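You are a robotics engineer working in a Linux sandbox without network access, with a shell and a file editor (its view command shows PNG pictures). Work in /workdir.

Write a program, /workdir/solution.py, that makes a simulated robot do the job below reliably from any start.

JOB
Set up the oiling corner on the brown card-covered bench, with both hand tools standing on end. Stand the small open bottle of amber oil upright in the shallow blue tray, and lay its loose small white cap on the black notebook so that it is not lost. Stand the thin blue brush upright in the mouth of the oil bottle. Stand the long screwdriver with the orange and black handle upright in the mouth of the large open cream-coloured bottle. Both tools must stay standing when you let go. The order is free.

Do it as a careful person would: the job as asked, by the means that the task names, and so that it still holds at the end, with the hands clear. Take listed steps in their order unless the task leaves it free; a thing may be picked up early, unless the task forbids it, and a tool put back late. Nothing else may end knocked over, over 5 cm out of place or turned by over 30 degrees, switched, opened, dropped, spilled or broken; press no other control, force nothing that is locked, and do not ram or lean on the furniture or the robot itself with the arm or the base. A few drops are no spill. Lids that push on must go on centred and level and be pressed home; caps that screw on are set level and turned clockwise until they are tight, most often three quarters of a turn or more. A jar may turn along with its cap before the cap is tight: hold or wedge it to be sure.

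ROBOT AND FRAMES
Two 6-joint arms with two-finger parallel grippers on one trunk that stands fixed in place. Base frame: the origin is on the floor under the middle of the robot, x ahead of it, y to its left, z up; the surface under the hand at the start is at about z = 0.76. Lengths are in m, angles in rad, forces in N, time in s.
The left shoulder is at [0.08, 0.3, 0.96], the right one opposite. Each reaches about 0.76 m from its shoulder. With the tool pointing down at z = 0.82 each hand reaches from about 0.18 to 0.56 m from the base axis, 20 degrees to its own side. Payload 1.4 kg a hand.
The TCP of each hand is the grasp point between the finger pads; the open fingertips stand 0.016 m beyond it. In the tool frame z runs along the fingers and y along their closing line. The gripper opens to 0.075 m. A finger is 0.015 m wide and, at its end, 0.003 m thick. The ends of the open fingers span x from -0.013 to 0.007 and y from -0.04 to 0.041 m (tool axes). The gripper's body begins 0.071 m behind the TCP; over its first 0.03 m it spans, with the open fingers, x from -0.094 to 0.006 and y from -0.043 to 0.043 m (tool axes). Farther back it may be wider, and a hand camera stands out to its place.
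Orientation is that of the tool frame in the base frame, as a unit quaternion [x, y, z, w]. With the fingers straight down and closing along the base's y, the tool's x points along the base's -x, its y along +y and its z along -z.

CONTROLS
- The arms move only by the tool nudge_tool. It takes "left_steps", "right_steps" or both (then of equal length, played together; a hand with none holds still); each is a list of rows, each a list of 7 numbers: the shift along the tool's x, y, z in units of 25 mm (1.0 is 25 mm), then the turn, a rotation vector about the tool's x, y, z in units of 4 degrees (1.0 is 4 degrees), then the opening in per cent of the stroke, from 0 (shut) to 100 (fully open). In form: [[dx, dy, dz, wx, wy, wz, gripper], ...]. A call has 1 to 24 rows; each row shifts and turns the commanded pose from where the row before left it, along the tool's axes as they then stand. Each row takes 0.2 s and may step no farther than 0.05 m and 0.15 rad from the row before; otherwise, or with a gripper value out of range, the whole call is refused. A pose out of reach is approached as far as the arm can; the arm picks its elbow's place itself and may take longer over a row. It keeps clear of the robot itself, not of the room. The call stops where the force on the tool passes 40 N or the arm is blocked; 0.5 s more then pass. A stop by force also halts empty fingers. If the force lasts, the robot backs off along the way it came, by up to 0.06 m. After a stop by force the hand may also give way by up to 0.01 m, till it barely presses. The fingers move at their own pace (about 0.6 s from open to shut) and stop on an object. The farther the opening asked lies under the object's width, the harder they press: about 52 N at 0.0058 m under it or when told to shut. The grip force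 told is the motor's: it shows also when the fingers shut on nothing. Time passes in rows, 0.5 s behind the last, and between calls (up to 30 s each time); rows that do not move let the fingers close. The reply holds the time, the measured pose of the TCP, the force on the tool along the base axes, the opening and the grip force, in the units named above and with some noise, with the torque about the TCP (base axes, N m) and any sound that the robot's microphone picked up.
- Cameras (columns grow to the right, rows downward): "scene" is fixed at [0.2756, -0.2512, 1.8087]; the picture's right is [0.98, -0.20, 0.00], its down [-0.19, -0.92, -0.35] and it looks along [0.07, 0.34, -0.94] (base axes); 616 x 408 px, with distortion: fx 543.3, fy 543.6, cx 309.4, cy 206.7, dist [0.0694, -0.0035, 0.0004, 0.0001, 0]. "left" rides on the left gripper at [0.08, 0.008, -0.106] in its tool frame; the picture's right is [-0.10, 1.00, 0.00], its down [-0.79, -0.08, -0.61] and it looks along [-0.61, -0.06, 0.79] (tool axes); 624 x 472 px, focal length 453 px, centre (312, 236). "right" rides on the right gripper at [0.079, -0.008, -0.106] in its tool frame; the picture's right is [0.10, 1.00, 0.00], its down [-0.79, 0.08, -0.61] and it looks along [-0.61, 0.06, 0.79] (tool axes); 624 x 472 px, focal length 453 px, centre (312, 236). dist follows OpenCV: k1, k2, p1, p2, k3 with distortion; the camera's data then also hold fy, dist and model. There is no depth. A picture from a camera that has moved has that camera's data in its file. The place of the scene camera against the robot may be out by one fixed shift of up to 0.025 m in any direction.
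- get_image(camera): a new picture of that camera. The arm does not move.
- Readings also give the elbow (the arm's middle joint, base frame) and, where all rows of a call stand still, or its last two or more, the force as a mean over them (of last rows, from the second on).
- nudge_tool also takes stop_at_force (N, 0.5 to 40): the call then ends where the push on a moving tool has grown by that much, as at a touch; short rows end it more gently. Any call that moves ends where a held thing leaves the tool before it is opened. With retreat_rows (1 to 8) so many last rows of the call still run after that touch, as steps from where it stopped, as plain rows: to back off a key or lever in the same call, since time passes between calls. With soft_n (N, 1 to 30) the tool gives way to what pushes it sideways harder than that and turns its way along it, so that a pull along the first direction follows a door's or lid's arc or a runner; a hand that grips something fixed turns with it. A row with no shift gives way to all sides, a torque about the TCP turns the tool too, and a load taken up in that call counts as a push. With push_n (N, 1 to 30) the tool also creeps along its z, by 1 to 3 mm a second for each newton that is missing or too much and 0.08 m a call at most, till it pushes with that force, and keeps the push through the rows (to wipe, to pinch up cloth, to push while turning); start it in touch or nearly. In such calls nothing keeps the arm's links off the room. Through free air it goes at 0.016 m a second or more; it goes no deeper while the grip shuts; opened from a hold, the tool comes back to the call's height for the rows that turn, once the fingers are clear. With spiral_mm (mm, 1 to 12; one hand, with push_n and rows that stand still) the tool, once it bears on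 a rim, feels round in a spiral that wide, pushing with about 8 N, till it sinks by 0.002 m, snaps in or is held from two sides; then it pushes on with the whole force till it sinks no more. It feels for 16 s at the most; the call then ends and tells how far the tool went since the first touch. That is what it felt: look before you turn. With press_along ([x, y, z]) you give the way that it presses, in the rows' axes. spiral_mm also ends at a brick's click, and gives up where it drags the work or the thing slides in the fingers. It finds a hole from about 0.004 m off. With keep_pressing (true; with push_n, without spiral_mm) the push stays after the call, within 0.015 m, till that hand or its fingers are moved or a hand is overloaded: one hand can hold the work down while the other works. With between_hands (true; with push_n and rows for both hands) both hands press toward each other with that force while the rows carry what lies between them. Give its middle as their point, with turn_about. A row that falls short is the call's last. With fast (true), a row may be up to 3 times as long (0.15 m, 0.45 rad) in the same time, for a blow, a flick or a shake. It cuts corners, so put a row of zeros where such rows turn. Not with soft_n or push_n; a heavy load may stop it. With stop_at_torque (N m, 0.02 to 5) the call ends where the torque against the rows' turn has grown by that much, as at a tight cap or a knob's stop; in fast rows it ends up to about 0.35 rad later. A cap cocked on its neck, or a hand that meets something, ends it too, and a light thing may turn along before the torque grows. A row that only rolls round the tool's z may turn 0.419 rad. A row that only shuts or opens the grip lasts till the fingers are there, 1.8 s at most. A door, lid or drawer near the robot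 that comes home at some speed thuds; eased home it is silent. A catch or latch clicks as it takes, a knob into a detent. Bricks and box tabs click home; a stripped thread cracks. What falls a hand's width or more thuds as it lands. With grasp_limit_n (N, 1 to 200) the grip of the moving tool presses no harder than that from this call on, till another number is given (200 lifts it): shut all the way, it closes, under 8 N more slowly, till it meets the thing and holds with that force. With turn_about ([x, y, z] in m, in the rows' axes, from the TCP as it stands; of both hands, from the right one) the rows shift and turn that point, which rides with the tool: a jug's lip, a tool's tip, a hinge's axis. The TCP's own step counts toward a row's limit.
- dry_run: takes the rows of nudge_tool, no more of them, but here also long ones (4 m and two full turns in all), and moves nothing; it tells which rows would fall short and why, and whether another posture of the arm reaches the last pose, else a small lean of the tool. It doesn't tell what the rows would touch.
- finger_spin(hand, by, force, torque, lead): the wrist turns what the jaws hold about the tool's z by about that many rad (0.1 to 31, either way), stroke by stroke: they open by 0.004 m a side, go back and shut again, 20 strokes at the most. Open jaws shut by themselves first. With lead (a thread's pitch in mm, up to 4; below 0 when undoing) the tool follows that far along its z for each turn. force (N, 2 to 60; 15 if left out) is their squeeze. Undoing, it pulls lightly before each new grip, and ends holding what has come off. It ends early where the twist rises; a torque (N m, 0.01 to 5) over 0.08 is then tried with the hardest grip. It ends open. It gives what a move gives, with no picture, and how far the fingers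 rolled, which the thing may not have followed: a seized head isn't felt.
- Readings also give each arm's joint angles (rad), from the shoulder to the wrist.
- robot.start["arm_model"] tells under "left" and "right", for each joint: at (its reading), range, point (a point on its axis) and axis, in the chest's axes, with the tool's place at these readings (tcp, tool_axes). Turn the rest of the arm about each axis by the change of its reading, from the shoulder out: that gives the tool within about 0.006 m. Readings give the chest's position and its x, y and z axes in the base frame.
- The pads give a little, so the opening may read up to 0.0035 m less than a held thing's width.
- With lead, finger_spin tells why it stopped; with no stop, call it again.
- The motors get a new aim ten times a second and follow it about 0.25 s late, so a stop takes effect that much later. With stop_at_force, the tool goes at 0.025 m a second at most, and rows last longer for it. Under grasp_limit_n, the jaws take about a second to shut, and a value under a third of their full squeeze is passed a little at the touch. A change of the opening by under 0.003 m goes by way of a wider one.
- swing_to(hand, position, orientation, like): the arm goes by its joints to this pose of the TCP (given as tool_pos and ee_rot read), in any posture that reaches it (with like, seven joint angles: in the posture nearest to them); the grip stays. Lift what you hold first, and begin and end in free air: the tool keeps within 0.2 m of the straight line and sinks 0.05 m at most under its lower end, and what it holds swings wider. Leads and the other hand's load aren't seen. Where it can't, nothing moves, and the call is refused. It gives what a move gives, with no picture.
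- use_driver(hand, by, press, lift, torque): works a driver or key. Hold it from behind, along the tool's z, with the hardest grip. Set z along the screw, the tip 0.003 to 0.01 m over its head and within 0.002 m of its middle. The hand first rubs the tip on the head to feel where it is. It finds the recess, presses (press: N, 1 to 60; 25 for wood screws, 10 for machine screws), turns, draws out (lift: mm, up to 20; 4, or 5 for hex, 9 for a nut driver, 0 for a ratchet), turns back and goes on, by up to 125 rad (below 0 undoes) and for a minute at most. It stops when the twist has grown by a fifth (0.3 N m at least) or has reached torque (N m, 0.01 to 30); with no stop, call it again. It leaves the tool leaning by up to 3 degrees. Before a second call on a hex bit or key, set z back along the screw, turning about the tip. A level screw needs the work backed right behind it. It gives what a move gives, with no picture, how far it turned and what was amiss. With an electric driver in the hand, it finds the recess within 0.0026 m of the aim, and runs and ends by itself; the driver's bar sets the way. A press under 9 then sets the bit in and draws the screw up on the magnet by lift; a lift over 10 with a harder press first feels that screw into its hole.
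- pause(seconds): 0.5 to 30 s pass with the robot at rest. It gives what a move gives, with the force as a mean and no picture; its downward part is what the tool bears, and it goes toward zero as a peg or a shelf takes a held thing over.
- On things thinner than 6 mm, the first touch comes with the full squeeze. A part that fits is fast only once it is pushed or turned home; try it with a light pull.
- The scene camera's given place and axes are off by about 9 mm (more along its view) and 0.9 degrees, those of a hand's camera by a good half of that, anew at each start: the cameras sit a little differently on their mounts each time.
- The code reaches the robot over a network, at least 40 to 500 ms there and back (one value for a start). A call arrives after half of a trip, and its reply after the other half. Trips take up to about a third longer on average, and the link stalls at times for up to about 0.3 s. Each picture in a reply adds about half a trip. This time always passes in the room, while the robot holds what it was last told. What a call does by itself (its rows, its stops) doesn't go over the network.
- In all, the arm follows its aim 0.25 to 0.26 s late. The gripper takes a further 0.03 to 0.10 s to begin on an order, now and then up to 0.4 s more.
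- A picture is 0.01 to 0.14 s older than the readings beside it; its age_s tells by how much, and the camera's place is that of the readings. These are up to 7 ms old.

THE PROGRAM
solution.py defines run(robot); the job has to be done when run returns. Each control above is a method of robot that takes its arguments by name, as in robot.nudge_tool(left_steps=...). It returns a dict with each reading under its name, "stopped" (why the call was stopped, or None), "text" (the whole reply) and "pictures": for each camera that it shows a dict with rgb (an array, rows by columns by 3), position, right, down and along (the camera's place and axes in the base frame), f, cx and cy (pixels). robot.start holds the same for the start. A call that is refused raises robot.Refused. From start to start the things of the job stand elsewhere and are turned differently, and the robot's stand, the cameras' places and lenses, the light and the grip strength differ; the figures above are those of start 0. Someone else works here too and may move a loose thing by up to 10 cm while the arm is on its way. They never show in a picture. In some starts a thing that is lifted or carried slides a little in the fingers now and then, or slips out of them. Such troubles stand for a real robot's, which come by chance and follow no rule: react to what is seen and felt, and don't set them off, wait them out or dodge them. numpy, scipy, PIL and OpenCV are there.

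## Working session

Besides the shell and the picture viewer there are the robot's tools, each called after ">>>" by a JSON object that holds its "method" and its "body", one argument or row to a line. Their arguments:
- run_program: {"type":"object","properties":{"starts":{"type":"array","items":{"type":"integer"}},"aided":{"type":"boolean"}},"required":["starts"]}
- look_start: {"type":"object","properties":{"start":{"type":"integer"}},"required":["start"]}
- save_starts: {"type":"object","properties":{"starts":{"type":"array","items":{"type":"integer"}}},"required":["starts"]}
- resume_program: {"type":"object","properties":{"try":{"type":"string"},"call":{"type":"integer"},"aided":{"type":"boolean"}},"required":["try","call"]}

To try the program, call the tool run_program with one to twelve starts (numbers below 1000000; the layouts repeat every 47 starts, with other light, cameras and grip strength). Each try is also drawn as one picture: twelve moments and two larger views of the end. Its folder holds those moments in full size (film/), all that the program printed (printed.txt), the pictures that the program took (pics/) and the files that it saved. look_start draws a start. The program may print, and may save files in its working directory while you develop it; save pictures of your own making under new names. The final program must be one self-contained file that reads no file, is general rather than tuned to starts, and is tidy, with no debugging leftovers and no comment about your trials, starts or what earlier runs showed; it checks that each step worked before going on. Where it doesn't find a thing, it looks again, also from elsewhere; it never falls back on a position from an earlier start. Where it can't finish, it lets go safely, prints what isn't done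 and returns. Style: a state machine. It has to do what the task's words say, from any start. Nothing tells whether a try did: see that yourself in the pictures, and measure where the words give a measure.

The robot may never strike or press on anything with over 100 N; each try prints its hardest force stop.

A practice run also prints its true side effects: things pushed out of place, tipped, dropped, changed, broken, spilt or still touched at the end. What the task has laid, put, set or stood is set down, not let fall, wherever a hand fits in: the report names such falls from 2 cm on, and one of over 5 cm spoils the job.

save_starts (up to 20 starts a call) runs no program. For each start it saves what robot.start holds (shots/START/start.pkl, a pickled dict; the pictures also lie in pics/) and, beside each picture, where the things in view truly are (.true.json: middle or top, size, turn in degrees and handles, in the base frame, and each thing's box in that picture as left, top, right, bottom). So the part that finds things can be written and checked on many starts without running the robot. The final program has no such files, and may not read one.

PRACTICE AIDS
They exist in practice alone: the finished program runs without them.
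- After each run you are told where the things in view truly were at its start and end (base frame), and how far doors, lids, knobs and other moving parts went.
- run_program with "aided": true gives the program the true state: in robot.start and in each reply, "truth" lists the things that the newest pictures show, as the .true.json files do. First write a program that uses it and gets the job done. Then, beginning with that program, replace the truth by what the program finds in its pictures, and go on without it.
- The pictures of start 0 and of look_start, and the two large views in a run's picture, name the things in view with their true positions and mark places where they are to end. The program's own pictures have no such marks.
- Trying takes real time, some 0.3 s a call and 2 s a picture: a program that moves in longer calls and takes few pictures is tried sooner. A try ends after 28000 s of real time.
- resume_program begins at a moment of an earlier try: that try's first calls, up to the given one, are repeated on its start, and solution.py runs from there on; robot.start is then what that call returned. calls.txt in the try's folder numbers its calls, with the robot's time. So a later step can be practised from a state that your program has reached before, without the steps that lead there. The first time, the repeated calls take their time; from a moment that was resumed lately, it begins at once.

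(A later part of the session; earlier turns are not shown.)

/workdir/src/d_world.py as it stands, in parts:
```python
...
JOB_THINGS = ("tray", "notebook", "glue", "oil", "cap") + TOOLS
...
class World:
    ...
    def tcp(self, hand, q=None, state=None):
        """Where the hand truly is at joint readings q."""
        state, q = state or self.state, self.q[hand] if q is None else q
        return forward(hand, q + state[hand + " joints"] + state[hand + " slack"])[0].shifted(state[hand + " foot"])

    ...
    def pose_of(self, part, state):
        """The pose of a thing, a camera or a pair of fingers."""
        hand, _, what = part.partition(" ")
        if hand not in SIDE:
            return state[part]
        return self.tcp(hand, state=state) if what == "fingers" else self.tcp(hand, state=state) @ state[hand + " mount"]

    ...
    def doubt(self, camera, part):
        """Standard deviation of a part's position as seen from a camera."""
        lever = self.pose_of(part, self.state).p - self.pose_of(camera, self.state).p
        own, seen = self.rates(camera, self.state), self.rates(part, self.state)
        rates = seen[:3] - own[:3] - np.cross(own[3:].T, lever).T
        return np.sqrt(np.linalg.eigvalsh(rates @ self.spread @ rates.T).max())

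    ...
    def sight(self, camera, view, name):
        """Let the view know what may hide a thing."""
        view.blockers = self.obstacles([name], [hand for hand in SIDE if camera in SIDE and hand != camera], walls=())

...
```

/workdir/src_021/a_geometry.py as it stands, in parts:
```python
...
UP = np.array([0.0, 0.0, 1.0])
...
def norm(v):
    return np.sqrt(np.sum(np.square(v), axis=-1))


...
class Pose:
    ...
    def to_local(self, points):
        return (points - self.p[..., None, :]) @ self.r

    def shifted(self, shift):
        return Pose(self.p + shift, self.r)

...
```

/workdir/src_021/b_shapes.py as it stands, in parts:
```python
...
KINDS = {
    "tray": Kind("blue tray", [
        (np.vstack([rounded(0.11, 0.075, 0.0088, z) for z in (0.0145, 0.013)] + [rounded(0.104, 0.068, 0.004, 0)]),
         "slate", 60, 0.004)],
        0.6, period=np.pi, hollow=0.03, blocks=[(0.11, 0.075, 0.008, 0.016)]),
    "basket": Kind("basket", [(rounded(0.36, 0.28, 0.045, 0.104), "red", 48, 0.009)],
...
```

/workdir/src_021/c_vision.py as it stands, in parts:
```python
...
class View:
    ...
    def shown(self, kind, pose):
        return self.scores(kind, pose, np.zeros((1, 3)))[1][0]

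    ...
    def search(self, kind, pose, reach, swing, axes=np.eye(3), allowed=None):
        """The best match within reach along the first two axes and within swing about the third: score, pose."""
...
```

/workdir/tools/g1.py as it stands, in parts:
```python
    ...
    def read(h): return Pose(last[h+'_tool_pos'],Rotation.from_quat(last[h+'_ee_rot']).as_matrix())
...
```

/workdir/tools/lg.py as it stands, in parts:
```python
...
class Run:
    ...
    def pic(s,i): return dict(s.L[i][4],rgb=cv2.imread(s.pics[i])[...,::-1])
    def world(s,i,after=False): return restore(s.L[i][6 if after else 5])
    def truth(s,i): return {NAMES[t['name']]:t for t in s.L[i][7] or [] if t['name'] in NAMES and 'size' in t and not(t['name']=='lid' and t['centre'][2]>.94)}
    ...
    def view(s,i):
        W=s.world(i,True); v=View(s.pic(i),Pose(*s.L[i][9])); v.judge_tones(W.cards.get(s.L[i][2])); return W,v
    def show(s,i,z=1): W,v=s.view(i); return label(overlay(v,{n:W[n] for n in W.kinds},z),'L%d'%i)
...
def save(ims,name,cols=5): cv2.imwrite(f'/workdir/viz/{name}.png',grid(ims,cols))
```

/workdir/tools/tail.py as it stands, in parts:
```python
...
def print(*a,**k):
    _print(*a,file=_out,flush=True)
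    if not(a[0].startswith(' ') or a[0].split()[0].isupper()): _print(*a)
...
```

```bash
cd /workdir; export OMP_NUM_THREADS=1 OPENBLAS_NUM_THREADS=1; head -150 runs/022_start28/dev.txt | cut -c1-170; python tools/t_truth.py 022 2>&1 | cut -c1-200
```

```text
SURVEY None c4 t9 cpu0  
   L0 c5 s tra!0.94/0.0 bas!0.92/0.0 not!0.98/0.0 glu!0.90/0.0 oil!0.76/0.0 cap!0.81/0.0 scr!0.90/0.0 bru!0.91/0.0 tap!0.96/0.0 sho!0.90/0.0
   L1 c6 s tra+0.98/1.0 not+0.99/1.0 glu+0.89/1.0 oil+0.76/0.8 cap+0.82/1.0 scr+0.89/1.0 bru+0.91/1.0
   L2 c8 l tra-0.58/1.0
   L3 c10 l glu+0.71/0.8 oil+0.52/0.8
   L4 c12 l cap+0.74/0.8 scr+0.75/0.7 bru+0.99/1.0
   L5 c14 l glu-0.35/0.8 oil+0.49/1.0
   L6 c16 l scr-0.47/1.0
   L7 c20 r tra+0.82/0.9 cap+0.66/0.9 bru+1.00/0.3
   L8 c22 r glu-0.46/0.9 oil+0.74/1.0
   L9 c24 r cap+0.66/0.7 scr+0.71/0.9 bru+0.98/1.0
   L10 c26 r glu-0.39/0.8 oil+0.75/1.0 cap+0.68/0.3
   L11 c28 r tra+0.85/0.4 not-0.38/0.2 cap+0.76/0.6 scr+0.66/1.0 bru+0.99/1.0
CHOOSE None c28 t77 cpu18  
   L12 c30 s tra+0.81/1.0 not+0.99/1.0 glu-0.28/0.9 oil+0.66/0.9 cap!0.81/1.0 scr+0.89/1.0 bru+0.69/1.0
FIND cap c30 t82 cpu20  
PLAN cap c30 t82 cpu20  
REACH cap c30 t82 cpu25 left cap m1.80 w28 tilt29 
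   L13 c33 s tra+0.95/0.7 not+0.99/0.5 glu-0.26/0.9 oil+0.64/1.0 scr+0.74/0.4
   L14 c34 l tra-0.52/0.8 not-0.57/0.3 cap-0.23/1.0 bru+0.97/0.3
reach: the white cap is not where it was
RECOVER cap c34 t94 cpu26  
CHOOSE cap c34 t94 cpu26  
   L15 c36 s tra+0.99/1.0 not+0.99/1.0 glu-0.26/0.9 oil+0.66/1.0 cap+0.78/1.0 scr+0.89/1.0 bru+0.74/1.0
FIND cap c36 t101 cpu28  
PLAN cap c36 t101 cpu28  
REACH cap c36 t101 cpu33 left cap m1.80 w28 tilt29 
   L16 c39 s tra+0.93/0.8 not+0.80/0.3 glu-0.27/0.9 oil+0.66/1.0 cap-0.08/1.0 scr+0.90/1.0 bru+0.90/1.0
   L17 c40 l tra+0.79/0.4 cap+0.61/1.0 scr-0.54/0.8 bru+0.97/1.0
reach: things have moved about the white cap
RECOVER cap c40 t115 cpu36  
CHOOSE cap c40 t115 cpu36  
   L18 c43 s tra+0.99/1.0 not+0.99/1.0 glu-0.26/0.9 oil+0.69/1.0 cap+0.82/1.0 scr+0.89/1.0 bru+0.90/1.0
FIND cap c43 t125 cpu38  
PLAN cap c43 t125 cpu38  
REACH cap c43 t125 cpu42 left cap m1.80 w28 tilt40 
   L19 c45 s tra+0.99/1.0 not+0.63/0.3 glu-0.27/0.9 oil+0.67/1.0 cap-0.25/0.7 scr+0.84/1.0 bru+0.90/1.0
   L20 c46 l tra-0.54/0.9 glu-0.63/0.6 oil+0.40/0.4 cap+0.73/1.0 scr+0.63/0.9 bru+0.97/0.6
reach: things have moved about the white cap
RECOVER cap c46 t136 cpu45  
CHOOSE cap c46 t136 cpu45  
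   L21 c48 s tra+0.99/1.0 not+0.99/1.0 glu-0.27/0.9 oil+0.67/1.0 cap+0.82/1.0 scr+0.85/1.0 bru+0.90/1.0
FIND oil c48 t144 cpu48  
PLAN oil c48 t144 cpu48  
REACH oil c48 t144 cpu49 right oil m1.44 w22 tilt40 
   L22 c51 s tra+0.99/1.0 not+0.99/1.0 glu-0.25/0.9 cap+0.76/1.0 scr+0.88/1.0 bru+0.91/1.0
   L23 c52 r oil+0.89/0.7
reach: the cream bottle seems to have been moved
RECOVER oil c52 t153 cpu51  
CHOOSE oil c52 t153 cpu51  
   L24 c54 s tra+0.99/1.0 not+0.99/1.0 glu-0.26/0.9 oil+0.68/0.9 cap+0.81/1.0 scr+0.89/1.0 bru+0.90/1.0
FIND oil c54 t158 cpu52  
PLAN oil c54 t158 cpu52  
REACH oil c54 t158 cpu54 right oil m1.38 w22 tilt50 
   L25 c56 s tra+0.98/1.0 not+1.00/1.0 glu-0.27/0.9 oil+0.67/1.0 cap+0.75/1.0 scr+0.86/1.0 bru+0.91/1.0
   L26 c57 r glu-0.17/0.3 oil-0.25/0.5
      settle 3.0: 2.4 strain 4.1 err [ 0.5 -0.1  2.3]
      settle 3.0: 37.4 3.5 0.4 strain 3.4 err [0.1 0.3 0.2]
   L27 c60 r oil-0.14/0.5
reach: the oil bottle seems to have been moved
RECOVER oil c60 t170 cpu55  
CHOOSE oil c61 t172 cpu55  
   L28 c63 s tra+0.99/1.0 not+0.99/1.0 glu-0.25/0.9 oil+0.68/1.0 cap+0.80/1.0 scr+0.89/1.0 bru+0.91/1.0
FIND oil c63 t177 cpu57  
PLAN oil c63 t177 cpu57  
REACH oil c63 t177 cpu59 right oil m1.18 w22 tilt70 
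   L29 c65 s tra+0.98/1.0 not+1.00/1.0 glu-0.28/0.9 oil+0.64/1.0 cap+0.76/1.0 scr+0.85/1.0 bru+0.91/1.0
   L30 c66 r glu-0.13/0.2 oil-0.33/0.4
      settle 3.0: 3.2 1.4 strain 5.4 err [-1.3  0.2  0.3]
      settle 3.0: 36.9 3.3 2.3 strain 9.0 err [-0.4  0.3 -2.2]
   L31 c70 r oil-0.40/0.5
      settle 1.7: 13.5 4.2 0.7 strain 7.6 err [-0.5  0.2 -0.3]
      settle 2.0: 9.1 0.9 strain 3.5 err [0.3 0.3 0.7]
GRASP oil c73 t194 cpu61  
grasp: the fingers don't hold the oil bottle
RECOVER oil c74 t197 cpu61  
CHOOSE oil c76 t200 cpu61  
   L32 c78 s tra+0.98/1.0 not+0.99/1.0 glu-0.25/0.9 oil+0.67/1.0 cap+0.80/1.0 scr+0.89/1.0 bru+0.90/1.0
FIND brush c78 t204 cpu62  
PLAN brush c78 t204 cpu62  
REACH brush c78 t204 cpu84 right brush m1.94 w9 tilt12 
   L33 c82 s tra+0.98/1.0 not+0.94/0.6 glu-0.24/0.9 oil+0.67/1.0 bru+0.85/0.4
   L34 c83 r tra+0.89/0.3 scr+0.66/0.5 bru+0.98/1.0
      settle 3.0: 9.6 1.8 strain 2.5 err [-1.6 -0.4  0.8]
      settle 3.0: 36.9 2.2 strain 7.3 err [1.5 0.9 1.3]
   L35 c86 r tra+0.85/0.4 scr-0.56/0.4 bru+0.99/1.0
      settle 1.7: 16.4 2.0 1.0 strain 2.9 err [ 0.4 -0.2 -1. ]
      settle 3.5: 9.5 5.9 5.9 strain 17.2 err [1.1 1.8 5.5]
GRASP brush c90 t245 cpu87  
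      settle 4.0: 40.0 15.1 1.1 strain 9.1 err [ 0.2 -1.  -0.5]
   L36 c94 r tra+0.90/0.4 cap-0.22/0.3 scr+0.67/0.5 bru+0.62/0.4
CARRY brush c94 t250 cpu87 width 0.0076 
   L37 c96 r cap-0.41/0.9 bru+0.70/0.3
ALIGN brush c96 t256 cpu87 width 0.0076 
   L38 c97 s tra+0.99/0.7 not+1.00/1.0 glu-0.24/0.9 oil+0.67/1.0 cap+0.85/1.0 scr+0.87/1.0
      settle 1.5: 7.1 1.2 strain 6.7 err [ 0.1 -1.1  0.6]
LOWER brush c98 t258 cpu89  
      settle 2.0: 8.7 2.0 strain 5.4 err [-1.6  0.8 -0.8]
      settle 2.0: 7.5 1.3 strain 5.8 err [ 0.8 -0.9 -0.6]
      settle 1.5: 6.5 1.2 strain 6.0 err [-0.2  0.7  1. ]
LET_GO brush c101 t261 cpu89 width 0.0076 
CHOOSE brush c103 t264 cpu89  
   L39 c105 s tra+0.99/1.0 not+0.99/1.0 glu-0.27/0.9 oil+0.66/1.0 cap+0.83/1.0 scr+0.89/1.0 bru+0.80/1.0
FIND brush c105 t268 cpu91  
PLAN brush c105 t268 cpu91  
REACH brush c105 t268 cpu100 right brush m1.08 w9 tilt5 
   L40 c107 s tra+0.99/0.7 not+1.00/1.0 glu-0.23/0.8 oil+0.67/1.0 cap+0.86/1.0 scr+0.87/1.0
   L41 c108 r tra-0.47/0.3 not-0.43/0.2 cap-0.35/1.0 bru+0.97/0.5
reach: things have moved about the blue brush
RECOVER brush c108 t285 cpu102  
CHOOSE brush c108 t285 cpu102  
   L42 c110 s tra+0.98/1.0 not+0.99/1.0 glu-0.27/0.9 oil+0.67/1.0 cap+0.84/1.0 scr+0.89/1.0 bru+0.80/1.0
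FIND brush c110 t292 cpu104  
PLAN brush c110 t292 cpu104  
REACH brush c110 t292 cpu113 right brush m0.83 w9 tilt5 
   L43 c112 s tra+0.99/0.6 not+1.00/1.0 glu-0.24/0.8 oil+0.67/1.0 cap+0.86/1.0 scr+0.87/1.0
   L44 c113 r tra+0.73/0.3 not-0.40/0.2 cap-0.32/1.0 bru+0.97/0.5
reach: things have moved about the blue brush
RECOVER brush c113 t308 cpu115  
CHOOSE brush c113 t308 cpu115  
   L45 c115 s tra+0.98/1.0 not+0.99/1.0 glu-0.27/0.9 oil+0.67/1.0 cap+0.84/1.0 scr+0.89/1.0 bru+0.81/1.0
FIND brush c115 t315 cpu118  
PLAN brush c115 t315 cpu118  
REACH brush c115 t315 cpu135 right brush m1.71 w9 tilt29 
   L46 c117 s tra+0.99/1.0 not+1.00/1.0 glu-0.20/0.6 oil+0.67/1.0 cap+0.84/1.0 scr+0.90/1.0
   L47 c118 r tra+0.91/0.7 not+0.75/0.4 cap-0.55/1.0 bru+0.75/0.7
reach: things have moved about the blue brush
RECOVER brush c118 t339 cpu136  
CHOOSE brush c118 t339 cpu136  
   L48 c120 s tra+0.98/1.0 not+0.99/1.0 glu-0.22/0.9 oil+0.67/1.0 cap+0.82/1.0 scr+0.89/1.0 bru+0.82/1.0
FIND screwdriver c120 t344 cpu138  
   L49 c123 r glu-0.32/0.9 oil+0.78/0.8
   L50 c127 l glu-0.42/0.8 bru+0.63/0.3
   L51 c130 l glu-0.48/0.7 bru+0.84/0.3
   L52 c132 r not+0.88/0.6 glu-0.29/0.8 oil+0.74/0.5 cap+0.66/0.5
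   L53 c137 s tra+0.98/1.0 not+0.99/1.0 oil+0.67/1.0 cap+0.82/1.0 scr+0.89/1.0 bru+0.89/1.0
   L54 c139 r tra+0.96/0.5 bru+0.92/0.9
   L55 c141 r oil+0.70/0.8
   L56 c143 r tra+0.86/0.4 not-0.48/0.3 cap+0.65/0.5
   L57 c145 r tra+1.00/0.6
   L58 c147 r oil+0.71/1.0
   L59 c149 r tra+1.00/0.5 oil-0.38/0.4 bru+0.73/0.5
find: the cream bottle is nowhere to be seen
RECOVER screwdriver c149 t516 cpu273  
CHOOSE screwdriver c149 t516 cpu273  
   L60 c151 s tra+0.98/1.0 not+0.99/1.0 oil+0.71/1.0 cap!0.82/1.0 scr+0.89/1.0 bru+0.85/1.0
FIND screwdriver c151 t536 cpu280  
   L61 c152 s tra+0.98/1.0 not+0.99/1.0 oil+0.71/1.0 cap+0.82/1.0 scr+0.89/1.0 bru+0.89/1.0
   L62 c154 r tra+0.99/0.6 not-0.59/0.3 cap-0.25/0.3 scr+0.69/0.9 bru+0.99/0.4
   L63 c156 r tra+0.66/0.3 oil+0.72/0.4
022_start15
  L38 c133 choose/brush oil [  0.472  -0.04    0.814 153.   ] d [0. 2. 0. 0.]
  END oil-tray [2. 0.] cap-nb [ 1. -4. 13.] brush [ 0. -3. 11.] 90 scr [-1.  2. 84.] 96
022_start19
  L19 c61 choose/cap notebook [   0.3      0.12     0.768 -180.   ] d [   0.    0.    0. -360.]
  END oil-tray [-6.  3.] cap-nb [-1.  1. 13.] brush [ 2. -1. 11.] 90 scr [ 0.  1. 83.] 94
022_start20
  END oil-tray [ 0. -2.] cap-nb [ 5. -2. 13.] brush [ 2.  1. 11.] 90 scr [ 0. -5. 84.] 88
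022_start21
  L13 c36 reach/cap notebook [   0.328    0.182    0.768 -177.   ] d [ -22.   62.    0. -357.]
  END oil-tray [-3.  1.] cap-nb [-3. -2. 13.] brush [-1.  0. 11.] 91 scr [-3.  0. 84.] 87
022_start22
  END oil-tray [6. 1.] cap-nb [-1.  0. 13.] brush [ 2.  2. 11.] 90 scr [-3. -1. 84.] 87
022_start24
  END oil-tray [-3.  1.] cap-nb [ 0. -2. 13.] brush [ 2.  1. 11.] 87 scr [-3.  0. 82.] 89
022_start25
  END oil-tray [-2.  2.] cap-nb [-1. -1. 13.] brush [ 1.  1. 11.] 90 scr [-1. -5. 83.] 75
022_start26
  END oil-tray [-4. -1.] cap-nb [ 7.  1. 13.] brush [ 0.  1. 11.] 90 scr [-1.  0. 84.] 90
022_start27
  L39 c136 reach/brush screwdriver [ 0.361 -0.116  0.775 81.   ] d [14. 50.  0. -1.]
  END oil-tray [0. 2.] cap-nb [-4. -4. 13.] brush [-1. -1. 11.] 90 scr [-5.  2. 83.] 72
022_start28
  L4 c12 survey/None glue [  0.502  -0.198   0.829 -81.   ] d [-28. -10. -17.  10.]
  L32 c78 choose/oil oil [ 0.618 -0.23   0.809 89.   ] d [ 3. -5.  0.  5.]
  L39 c105 choose/brush glue [  0.506  -0.201   0.829 -78.   ] d [ 4. -3.  0.  3.]
  L40 c107 reach/brush tape [ 0.435 -0.204  0.782 89.   ] d [ 3. -4.  0. -1.]
  L48 c120 choose/brush oil [ 0.623 -0.231  0.809 87.   ] d [ 5. -1.  0. -2.]
  L48 c120 choose/brush glue [  0.507  -0.253   0.801 -43.   ] d [  1. -52. -28.  35.]
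  L55 c141 find/screwdriver oil [ 0.628 -0.233  0.809 94.   ] d [ 5. -2.  0.  7.]
  L55 c141 find/screwdriver glue [  0.511  -0.297   0.795 -78.   ] d [  4. -44.  -6. -35.]
  L83 c203 choose/cap cap [ 0.374  0.066  0.768 93.   ] d [4. 6. 0. 3.]
  L89 c220 reach/oil glue [  0.512  -0.302   0.795 -85.   ] d [ 1. -5.  0. -7.]
  L90 c232 grasp/oil glue [ 0.223 -0.328  0.035 99.   ] d [-289.  -26. -760.  184.]
  L114 c332 choose/brush oil [ 0.467  0.021  0.814 98.   ] d [-6. 10.  0. -6.]
  END oil-tray [-4. 10.] cap-nb [  24. -154.    0.] brush [ 0. -1. 11.] 91 scr [ 64. 309. 742.] 0
```

View /workdir/runs/022_start28/film.png

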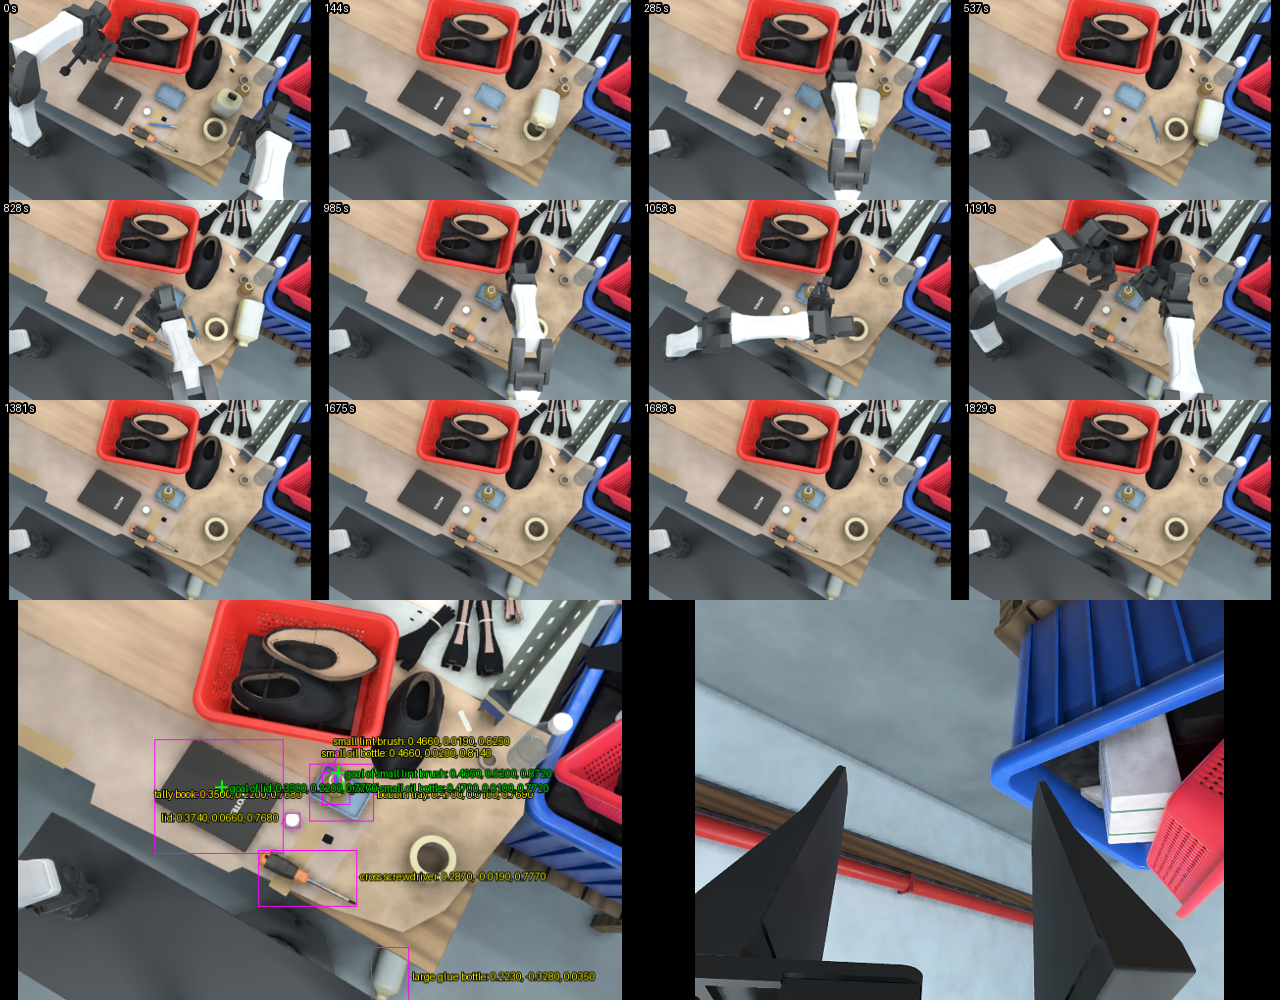

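```bash
cd /workdir; export OMP_NUM_THREADS=1 OPENBLAS_NUM_THREADS=1; cat > /tmp/v3.py <<'EOF'
exec(open('/workdir/tools/lg.py').read())
R=Run('022_start28')
save([R.show(i) for i in (1,2,3,4,5,6)],'c1',3)
for i in range(1,7):
    W=R.world(i,True); T=R.truth(i)
    print(i,R.L[i][1],'joints',np.degrees(W['left joints']).round(1),'foot',(W['left foot']*1e3).round(0),'glue',W['glue'].p,T.get('glue',{}).get('centre'),T.get('glue',{}).get('tilt'),'oil',W['oil'].p,'tcp',W.tcp('left').p,'cam',R.L[i][9][0])
for e in R.log:
    if e[0]=='reply' and 6<e[1]<14:
        k=e[2]; print(e[1],[ (a,len(b)) for a,b in k.items() if 'steps' in a],e[3]['left_tool_pos'],e[3]['left_ft_force'],e[3]['stopped'],[l for l in e[3]['text'].split('\n') if not l.startswith(('left_','right_','chest','time'))])
EOF
python /tmp/v3.py
```

```text
1 6 joints [ 0. -0. -0. -0. -0.  0.] foot [-0. -0. -0.] glue [ 0.535 -0.198  0.761] [0.53, -0.188, 0.846] 0 oil [ 0.62  -0.236  0.761] tcp [0.241 0.52  1.039] cam [ 0.215 -0.098  1.804]
2 8 joints [ 0.  -0.1 -0.3 -0.4 -0.1  0. ] foot [-3. -0. -1.] glue [ 0.535 -0.198  0.761] [0.53, -0.188, 0.846] 0 oil [ 0.62  -0.236  0.761] tcp [0.418 0.027 0.855] cam [0.301 0.045 0.919]
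3 10 joints [ 0.  -0.5  0.4  0.3 -1.4 -0.6] foot [-0.  6.  3.] glue [ 0.512 -0.212  0.76 ] [0.53, -0.188, 0.846] 0 oil [ 0.623 -0.252  0.761] tcp [ 0.541 -0.119  0.931] cam [ 0.556 -0.008  1.006]
4 12 joints [-0.2 -1.4  1.3  0.1 -0.7 -0.2] foot [ 7. 11. -3.] glue [ 0.51  -0.211  0.759] [0.502, -0.198, 0.829] 61 oil [ 0.62  -0.253  0.761] tcp [ 0.361 -0.071  0.826] cam [ 0.413 -0.076  0.95 ]
5 14 joints [-0.8 -0.8  1.2  0.  -1.  -0.5] foot [ 7. 12. -0.] glue [ 0.511 -0.21   0.759] [0.502, -0.198, 0.829] 61 oil [ 0.622 -0.25   0.761] tcp [ 0.501 -0.143  0.937] cam [ 0.474 -0.045  1.026]
6 16 joints [-0.8 -0.8  1.2  0.  -1.  -0.5] foot [ 7. 12. -0.] glue [ 0.511 -0.21   0.759] [0.502, -0.198, 0.829] 61 oil [ 0.622 -0.25   0.761] tcp [ 0.327 -0.03   0.86 ] cam [0.429 0.025 0.927]
7 [('left_steps', 19)] [0.4176, 0.0283, 0.8523] [-0.7, 0.4, 1.7] None ["left joints allow a turn about the tool's z of: [2.793, -1.396]"]
9 [('left_steps', 23)] [0.5414, -0.1312, 0.9283] [1.4, -0.8, 0.5] None ["left joints allow a turn about the tool's z of: [0.349, -3.665]"]
11 [('left_steps', 11)] [0.3556, -0.085, 0.8224] [1.8, -2.4, 0.7] None ["left joints allow a turn about the tool's z of: [0.349, -0.698]"]
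13 [('left_steps', 13)] [0.507, -0.1515, 0.9408] [2.4, -5.7, 0.3] None ["left joints allow a turn about the tool's z of: [0.175, -3.84]"]
```

View /workdir/viz/c1.png

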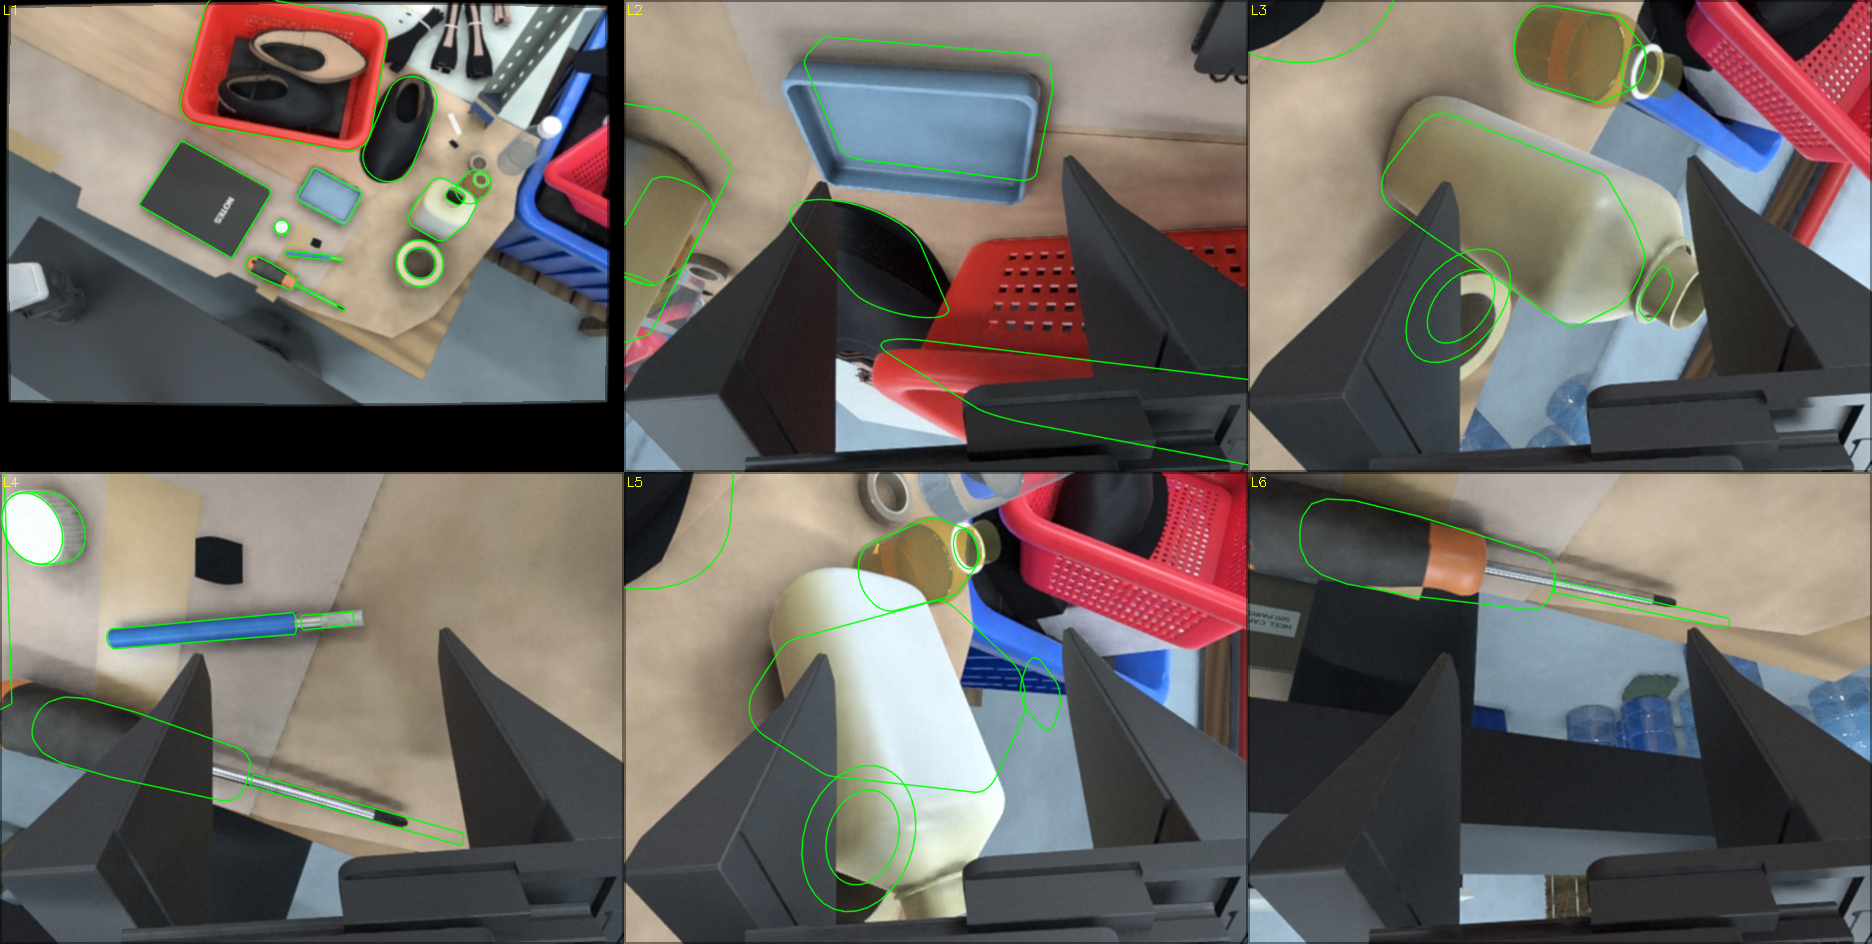

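```bash
cd /workdir; export OMP_NUM_THREADS=1 OPENBLAS_NUM_THREADS=1; cat tools/t_replay.py; cat > /tmp/v4.py <<'EOF'
exec(open('/workdir/tools/lg.py').read())
for d in sorted(x.split('/')[-1] for a in ('017','021','022') for x in glob.glob('/workdir/runs/'+a+'*') if glob.glob(x+'/log.pkl')):
    R=Run(d); F=R.world(12,True); line=d[:3]+' '+d[9:]+'\t'
    for i in (2,3,7,8):
        h=R.L[i][2]; W=R.world(i,True); W0=R.world(i); W0.q=W.q; F.q=W.q
        if h=='scene': continue
        n='tray' if i in(2,7) else 'glue'
        c0=W0.pose_of(h,W0.state); c1=F.pose_of(h,F.state); a=c0.to_local(W0[n].p[None])[0]; b=c1.to_local(F[n].p[None])[0]
        line+='| %s d%.2f doubt%3.0f err%3.0f dz%4.0f n%d '%(h[0],norm(a),W0.doubt(h,n)*1e3,norm(a-b)*1e3,(c1.p[2]-c0.p[2])*1e3,len(R.L[i][8]))
    print(line,'scene %.0f'%(1e3*norm(R.world(1,True)['glue'].p[:2]-R.truth(1)['glue']['centre'][:2])),flush=True)
EOF
python /tmp/v4.py
```

```text
# replays the looks of a run up to the first grasp with the current source; prints errors against the truth
exec(open('/workdir/tools/lg.py').read())
for r in sys.argv[1:]:
    R=Run(r); s=int(R.d.split('start')[-1]); st,T=shot(s); W=World(st); t0=time.time(); end=[e[1] for e in R.S if e[2]=='grasp'][0]; pl=[]
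    for h in SIDE: W.view(h,st['pictures'][h])
    for i,e in enumerate(R.L):
        if e[1]>end: break
        W.q,W.width=dict(e[5]['q']),dict(e[5]['width']); seen=W.observe(e[2],R.pic(i),[n for n in KINDS if n not in W.kinds] if e[2]=='scene' else [])
    ends=lambda P:P.to_world(np.array([[-.05,0,0],[.1,0,0]]))
    print(r,' '.join('%s%s'%(n[:3],((W[n].p-T[n].p)*1e3).round().astype(int)) for n in JOB_THINGS if n in W.kinds),'handle,tip',((ends(W['screwdriver'])-ends(T['screwdriver']))*1e3).round().astype(int).tolist(),flush=True)
017 11	| l d0.23 doubt 18 err  6 dz  -1 n4 | l d0.33 doubt  8 err 26 dz   3 n3 | r d0.20 doubt 14 err 10 dz  -5 n1 | r d0.32 doubt  9 err 22 dz   4 n3  scene 21
017 14	| l d0.22 doubt 16 err 20 dz   1 n2 | l d0.36 doubt  4 err  9 dz  -0 n3 | r d0.20 doubt 15 err 20 dz  -7 n2 | r d0.35 doubt  7 err 10 dz -12 n4  scene 25
017 17	| l d0.22 doubt 18 err 29 dz  -3 n3 | l d0.43 doubt  5 err  6 dz  -3 n5 | r d0.23 doubt 15 err 33 dz   4 n1 | r d0.33 doubt  6 err 10 dz  -1 n4  scene 35
017 23	| l d0.24 doubt 16 err 50 dz  -3 n2 | l d0.35 doubt  5 err 13 dz  -4 n3 | r d0.22 doubt 15 err 12 dz -12 n2 | r d0.34 doubt  9 err 21 dz  -3 n6  scene 19
017 3	| l d0.22 doubt 17 err 38 dz  -4 n2 | l d0.34 doubt  9 err 48 dz  -3 n1 | r d0.23 doubt 15 err 15 dz  -7 n2 | r d0.34 doubt  8 err 14 dz  -1 n5  scene 39
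017 9	| l d0.25 doubt 16 err 28 dz   8 n2 | l d0.39 doubt 11 err 15 dz  -1 n3 | r d0.22 doubt 15 err 25 dz  -1 n2 | r d0.34 doubt  8 err 10 dz  -0 n3  scene 20
021 13	| l d0.19 doubt 14 err 18 dz   1 n2 | l d0.38 doubt  4 err  6 dz  -4 n2 | r d0.22 doubt 16 err 26 dz  15 n4 | r d0.34 doubt  9 err  4 dz  -8 n3  scene 17
021 16	| l d0.22 doubt 16 err 41 dz   1 n3 | l d0.33 doubt 10 err 11 dz   4 n2 | r d0.22 doubt 15 err 38 dz   0 n2 | r d0.35 doubt  8 err 16 dz   2 n9  scene 42
021 2	| l d0.25 doubt 16 err 34 dz  -7 n1 | l d0.33 doubt  9 err 18 dz   4 n2 | r d0.22 doubt 17 err 30 dz  -3 n1 | r d0.33 doubt  4 err  4 dz   9 n3  scene 31
021 5	| l d0.24 doubt 18 err 51 dz   4 n2 | l d0.33 doubt  4 err  4 dz   1 n3 | r d0.23 doubt 14 err 23 dz  -1 n1 | r d0.32 doubt  4 err  9 dz  -2 n4  scene 47
021 6	| l d0.21 doubt 16 err 17 dz   6 n2 | l d0.35 doubt  9 err  4 dz  -2 n3 | r d0.23 doubt 15 err 11 dz  -6 n3 | r d0.30 doubt  4 err  3 dz   0 n4  scene 8
021 8	| l d0.20 doubt 17 err 15 dz  -3 n3 | l d0.52 doubt  7 err  9 dz  -1 n5 | r d0.23 doubt 14 err 15 dz  -1 n3 | r d0.33 doubt  8 err 11 dz  -1 n3  scene 6
022 15	| l d0.22 doubt 15 err 32 dz  -0 n2 | l d0.33 doubt  5 err  4 dz   1 n2 | r d0.22 doubt 14 err 23 dz   3 n3 | r d0.34 doubt  9 err  6 dz  -0 n1  scene 34
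022 19	| l d0.21 doubt 18 err 26 dz  -2 n1 | l d0.36 doubt  9 err 22 dz   1 n2 | r d0.20 doubt 14 err 29 dz  -4 n1 | r d0.33 doubt 10 err 14 dz   5 n3  scene 35
022 20	| l d0.22 doubt 17 err 27 dz   7 n4 | l d0.34 doubt 10 err  9 dz  -7 n3 | r d0.23 doubt 14 err  2 dz   1 n2 | r d0.33 doubt  8 err  7 dz   6 n6  scene 11
022 21	| l d0.25 doubt 18 err 26 dz   1 n3 | l d0.38 doubt  4 err  5 dz   3 n4 | r d0.19 doubt 12 err 29 dz   7 n3 | r d0.37 doubt  8 err 12 dz   3 n4  scene 24
022 22	| l d0.24 doubt 18 err 26 dz   0 n3 | l d0.36 doubt 10 err  7 dz  -1 n4 | r d0.22 doubt 14 err  9 dz   2 n3 | r d0.34 doubt  6 err  4 dz  -3 n6  scene 21
022 24	| l d0.24 doubt 15 err 23 dz  -1 n2 | l d0.34 doubt  4 err  1 dz   2 n5 | r d0.23 doubt 16 err 15 dz   6 n3 | r d0.33 doubt  8 err  9 dz  -2 n4  scene 18
022 25	| l d0.22 doubt 15 err 23 dz -13 n4 | l d0.35 doubt 10 err 27 dz  -9 n3 | r d0.22 doubt 13 err  7 dz   2 n2 | r d0.36 doubt  9 err  9 dz   6 n4  scene 19
022 26	| l d0.23 doubt 18 err 46 dz  -8 n1 | l d0.35 doubt 12 err  9 dz   2 n5 | r d0.22 doubt 13 err 16 dz   5 n1 | r d0.31 doubt  4 err 14 dz  -1 n3  scene 34
022 27	| l d0.23 doubt 16 err 53 dz   4 n2 | l d0.36 doubt  8 err  8 dz   2 n2 | r d0.22 doubt 14 err 14 dz  -1 n3 | r d0.31 doubt  9 err  8 dz   0 n3  scene 28
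022 28	| l d0.24 doubt 15 err 25 dz  -1 n1 | l d0.30 doubt 15 err 35 dz  -2 n2 | r d0.23 doubt 16 err 13 dz   4 n4 | r d0.35 doubt  9 err 18 dz  11 n2  scene 11
```

```bash
cd /workdir; export OMP_NUM_THREADS=1 OPENBLAS_NUM_THREADS=1; cat > /tmp/v5.py <<'EOF'
exec(open('/workdir/tools/lg.py').read())
R=Run('022_start28')
for i in (2,3,4,7,8):
    h=R.L[i][2]; W=R.world(i); v=W.view(h,R.pic(i))
    for n in JOB_THINGS:
        W.sight(h,v,n)
        if v.shown(KINDS[n],W[n])<.4: continue
        out=[]
        for dz in (-.02,-.01,0,.01,.02,.03):
            s,p=v.search(KINDS[n],W[n].shifted(UP*dz),.06,.3); out.append('%.2f%s'%(s,((p.p-W[n].p)[:2]*1e3).round().astype(int)))
        print(i,n,' '.join(out))
EOF
python /tmp/v5.py
```

```text
2 tray 0.58[26 -2] 0.55[16  0] 0.58[8 0] 0.96[ 2 -4] 1.00[-8  0] 0.78[-20   8]
3 glue 0.55[-28 -50] 0.65[-32 -59] 0.67[-27 -33] 0.76[-10 -17] 0.84[-12 -17] 0.86[-10 -10]
3 oil 0.43[  5 -56] 0.48[ 14 -54] 0.52[  2 -42] 0.52[ -3 -28] 0.65[ -4 -27] 0.79[ -8 -11]
4 cap 0.56[-24  44] 0.63[-19  38] 0.74[-16  28] 0.74[-15  22] 0.73[-11  14] 0.66[-9  4]
4 brush 0.96[-22  28] 0.96[-20  26] 0.99[-18  24] 0.98[-14  21] 0.91[-11  20] 0.87[-9 20]
4 screwdriver 0.70[-29  54] 0.69[-28  44] 0.77[-15  32] 0.82[-8 26] 0.86[-4 20] 0.81[ 4 22]
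7 tray 0.86[20 24] 1.00[14 20] 0.82[ 4 14] 0.54[ 0 14] 0.51[-4 10] 0.49[-10 -18]
7 cap 0.66[19 10] 0.66[18 -3] 0.66[ 18 -10] 0.65[ 15 -20] 0.63[ 13 -31] 0.60[ 10 -42]
8 glue 0.47[-56  -5] 0.45[-60   6] 0.47[54  2] 0.52[60 32] 0.52[55 48] 0.53[41 50]
8 oil 0.65[ 9 -2] 0.71[3 7] 0.74[-3 16] 0.71[-9 25] 0.62[-14  34] 0.51[-19  43]
```

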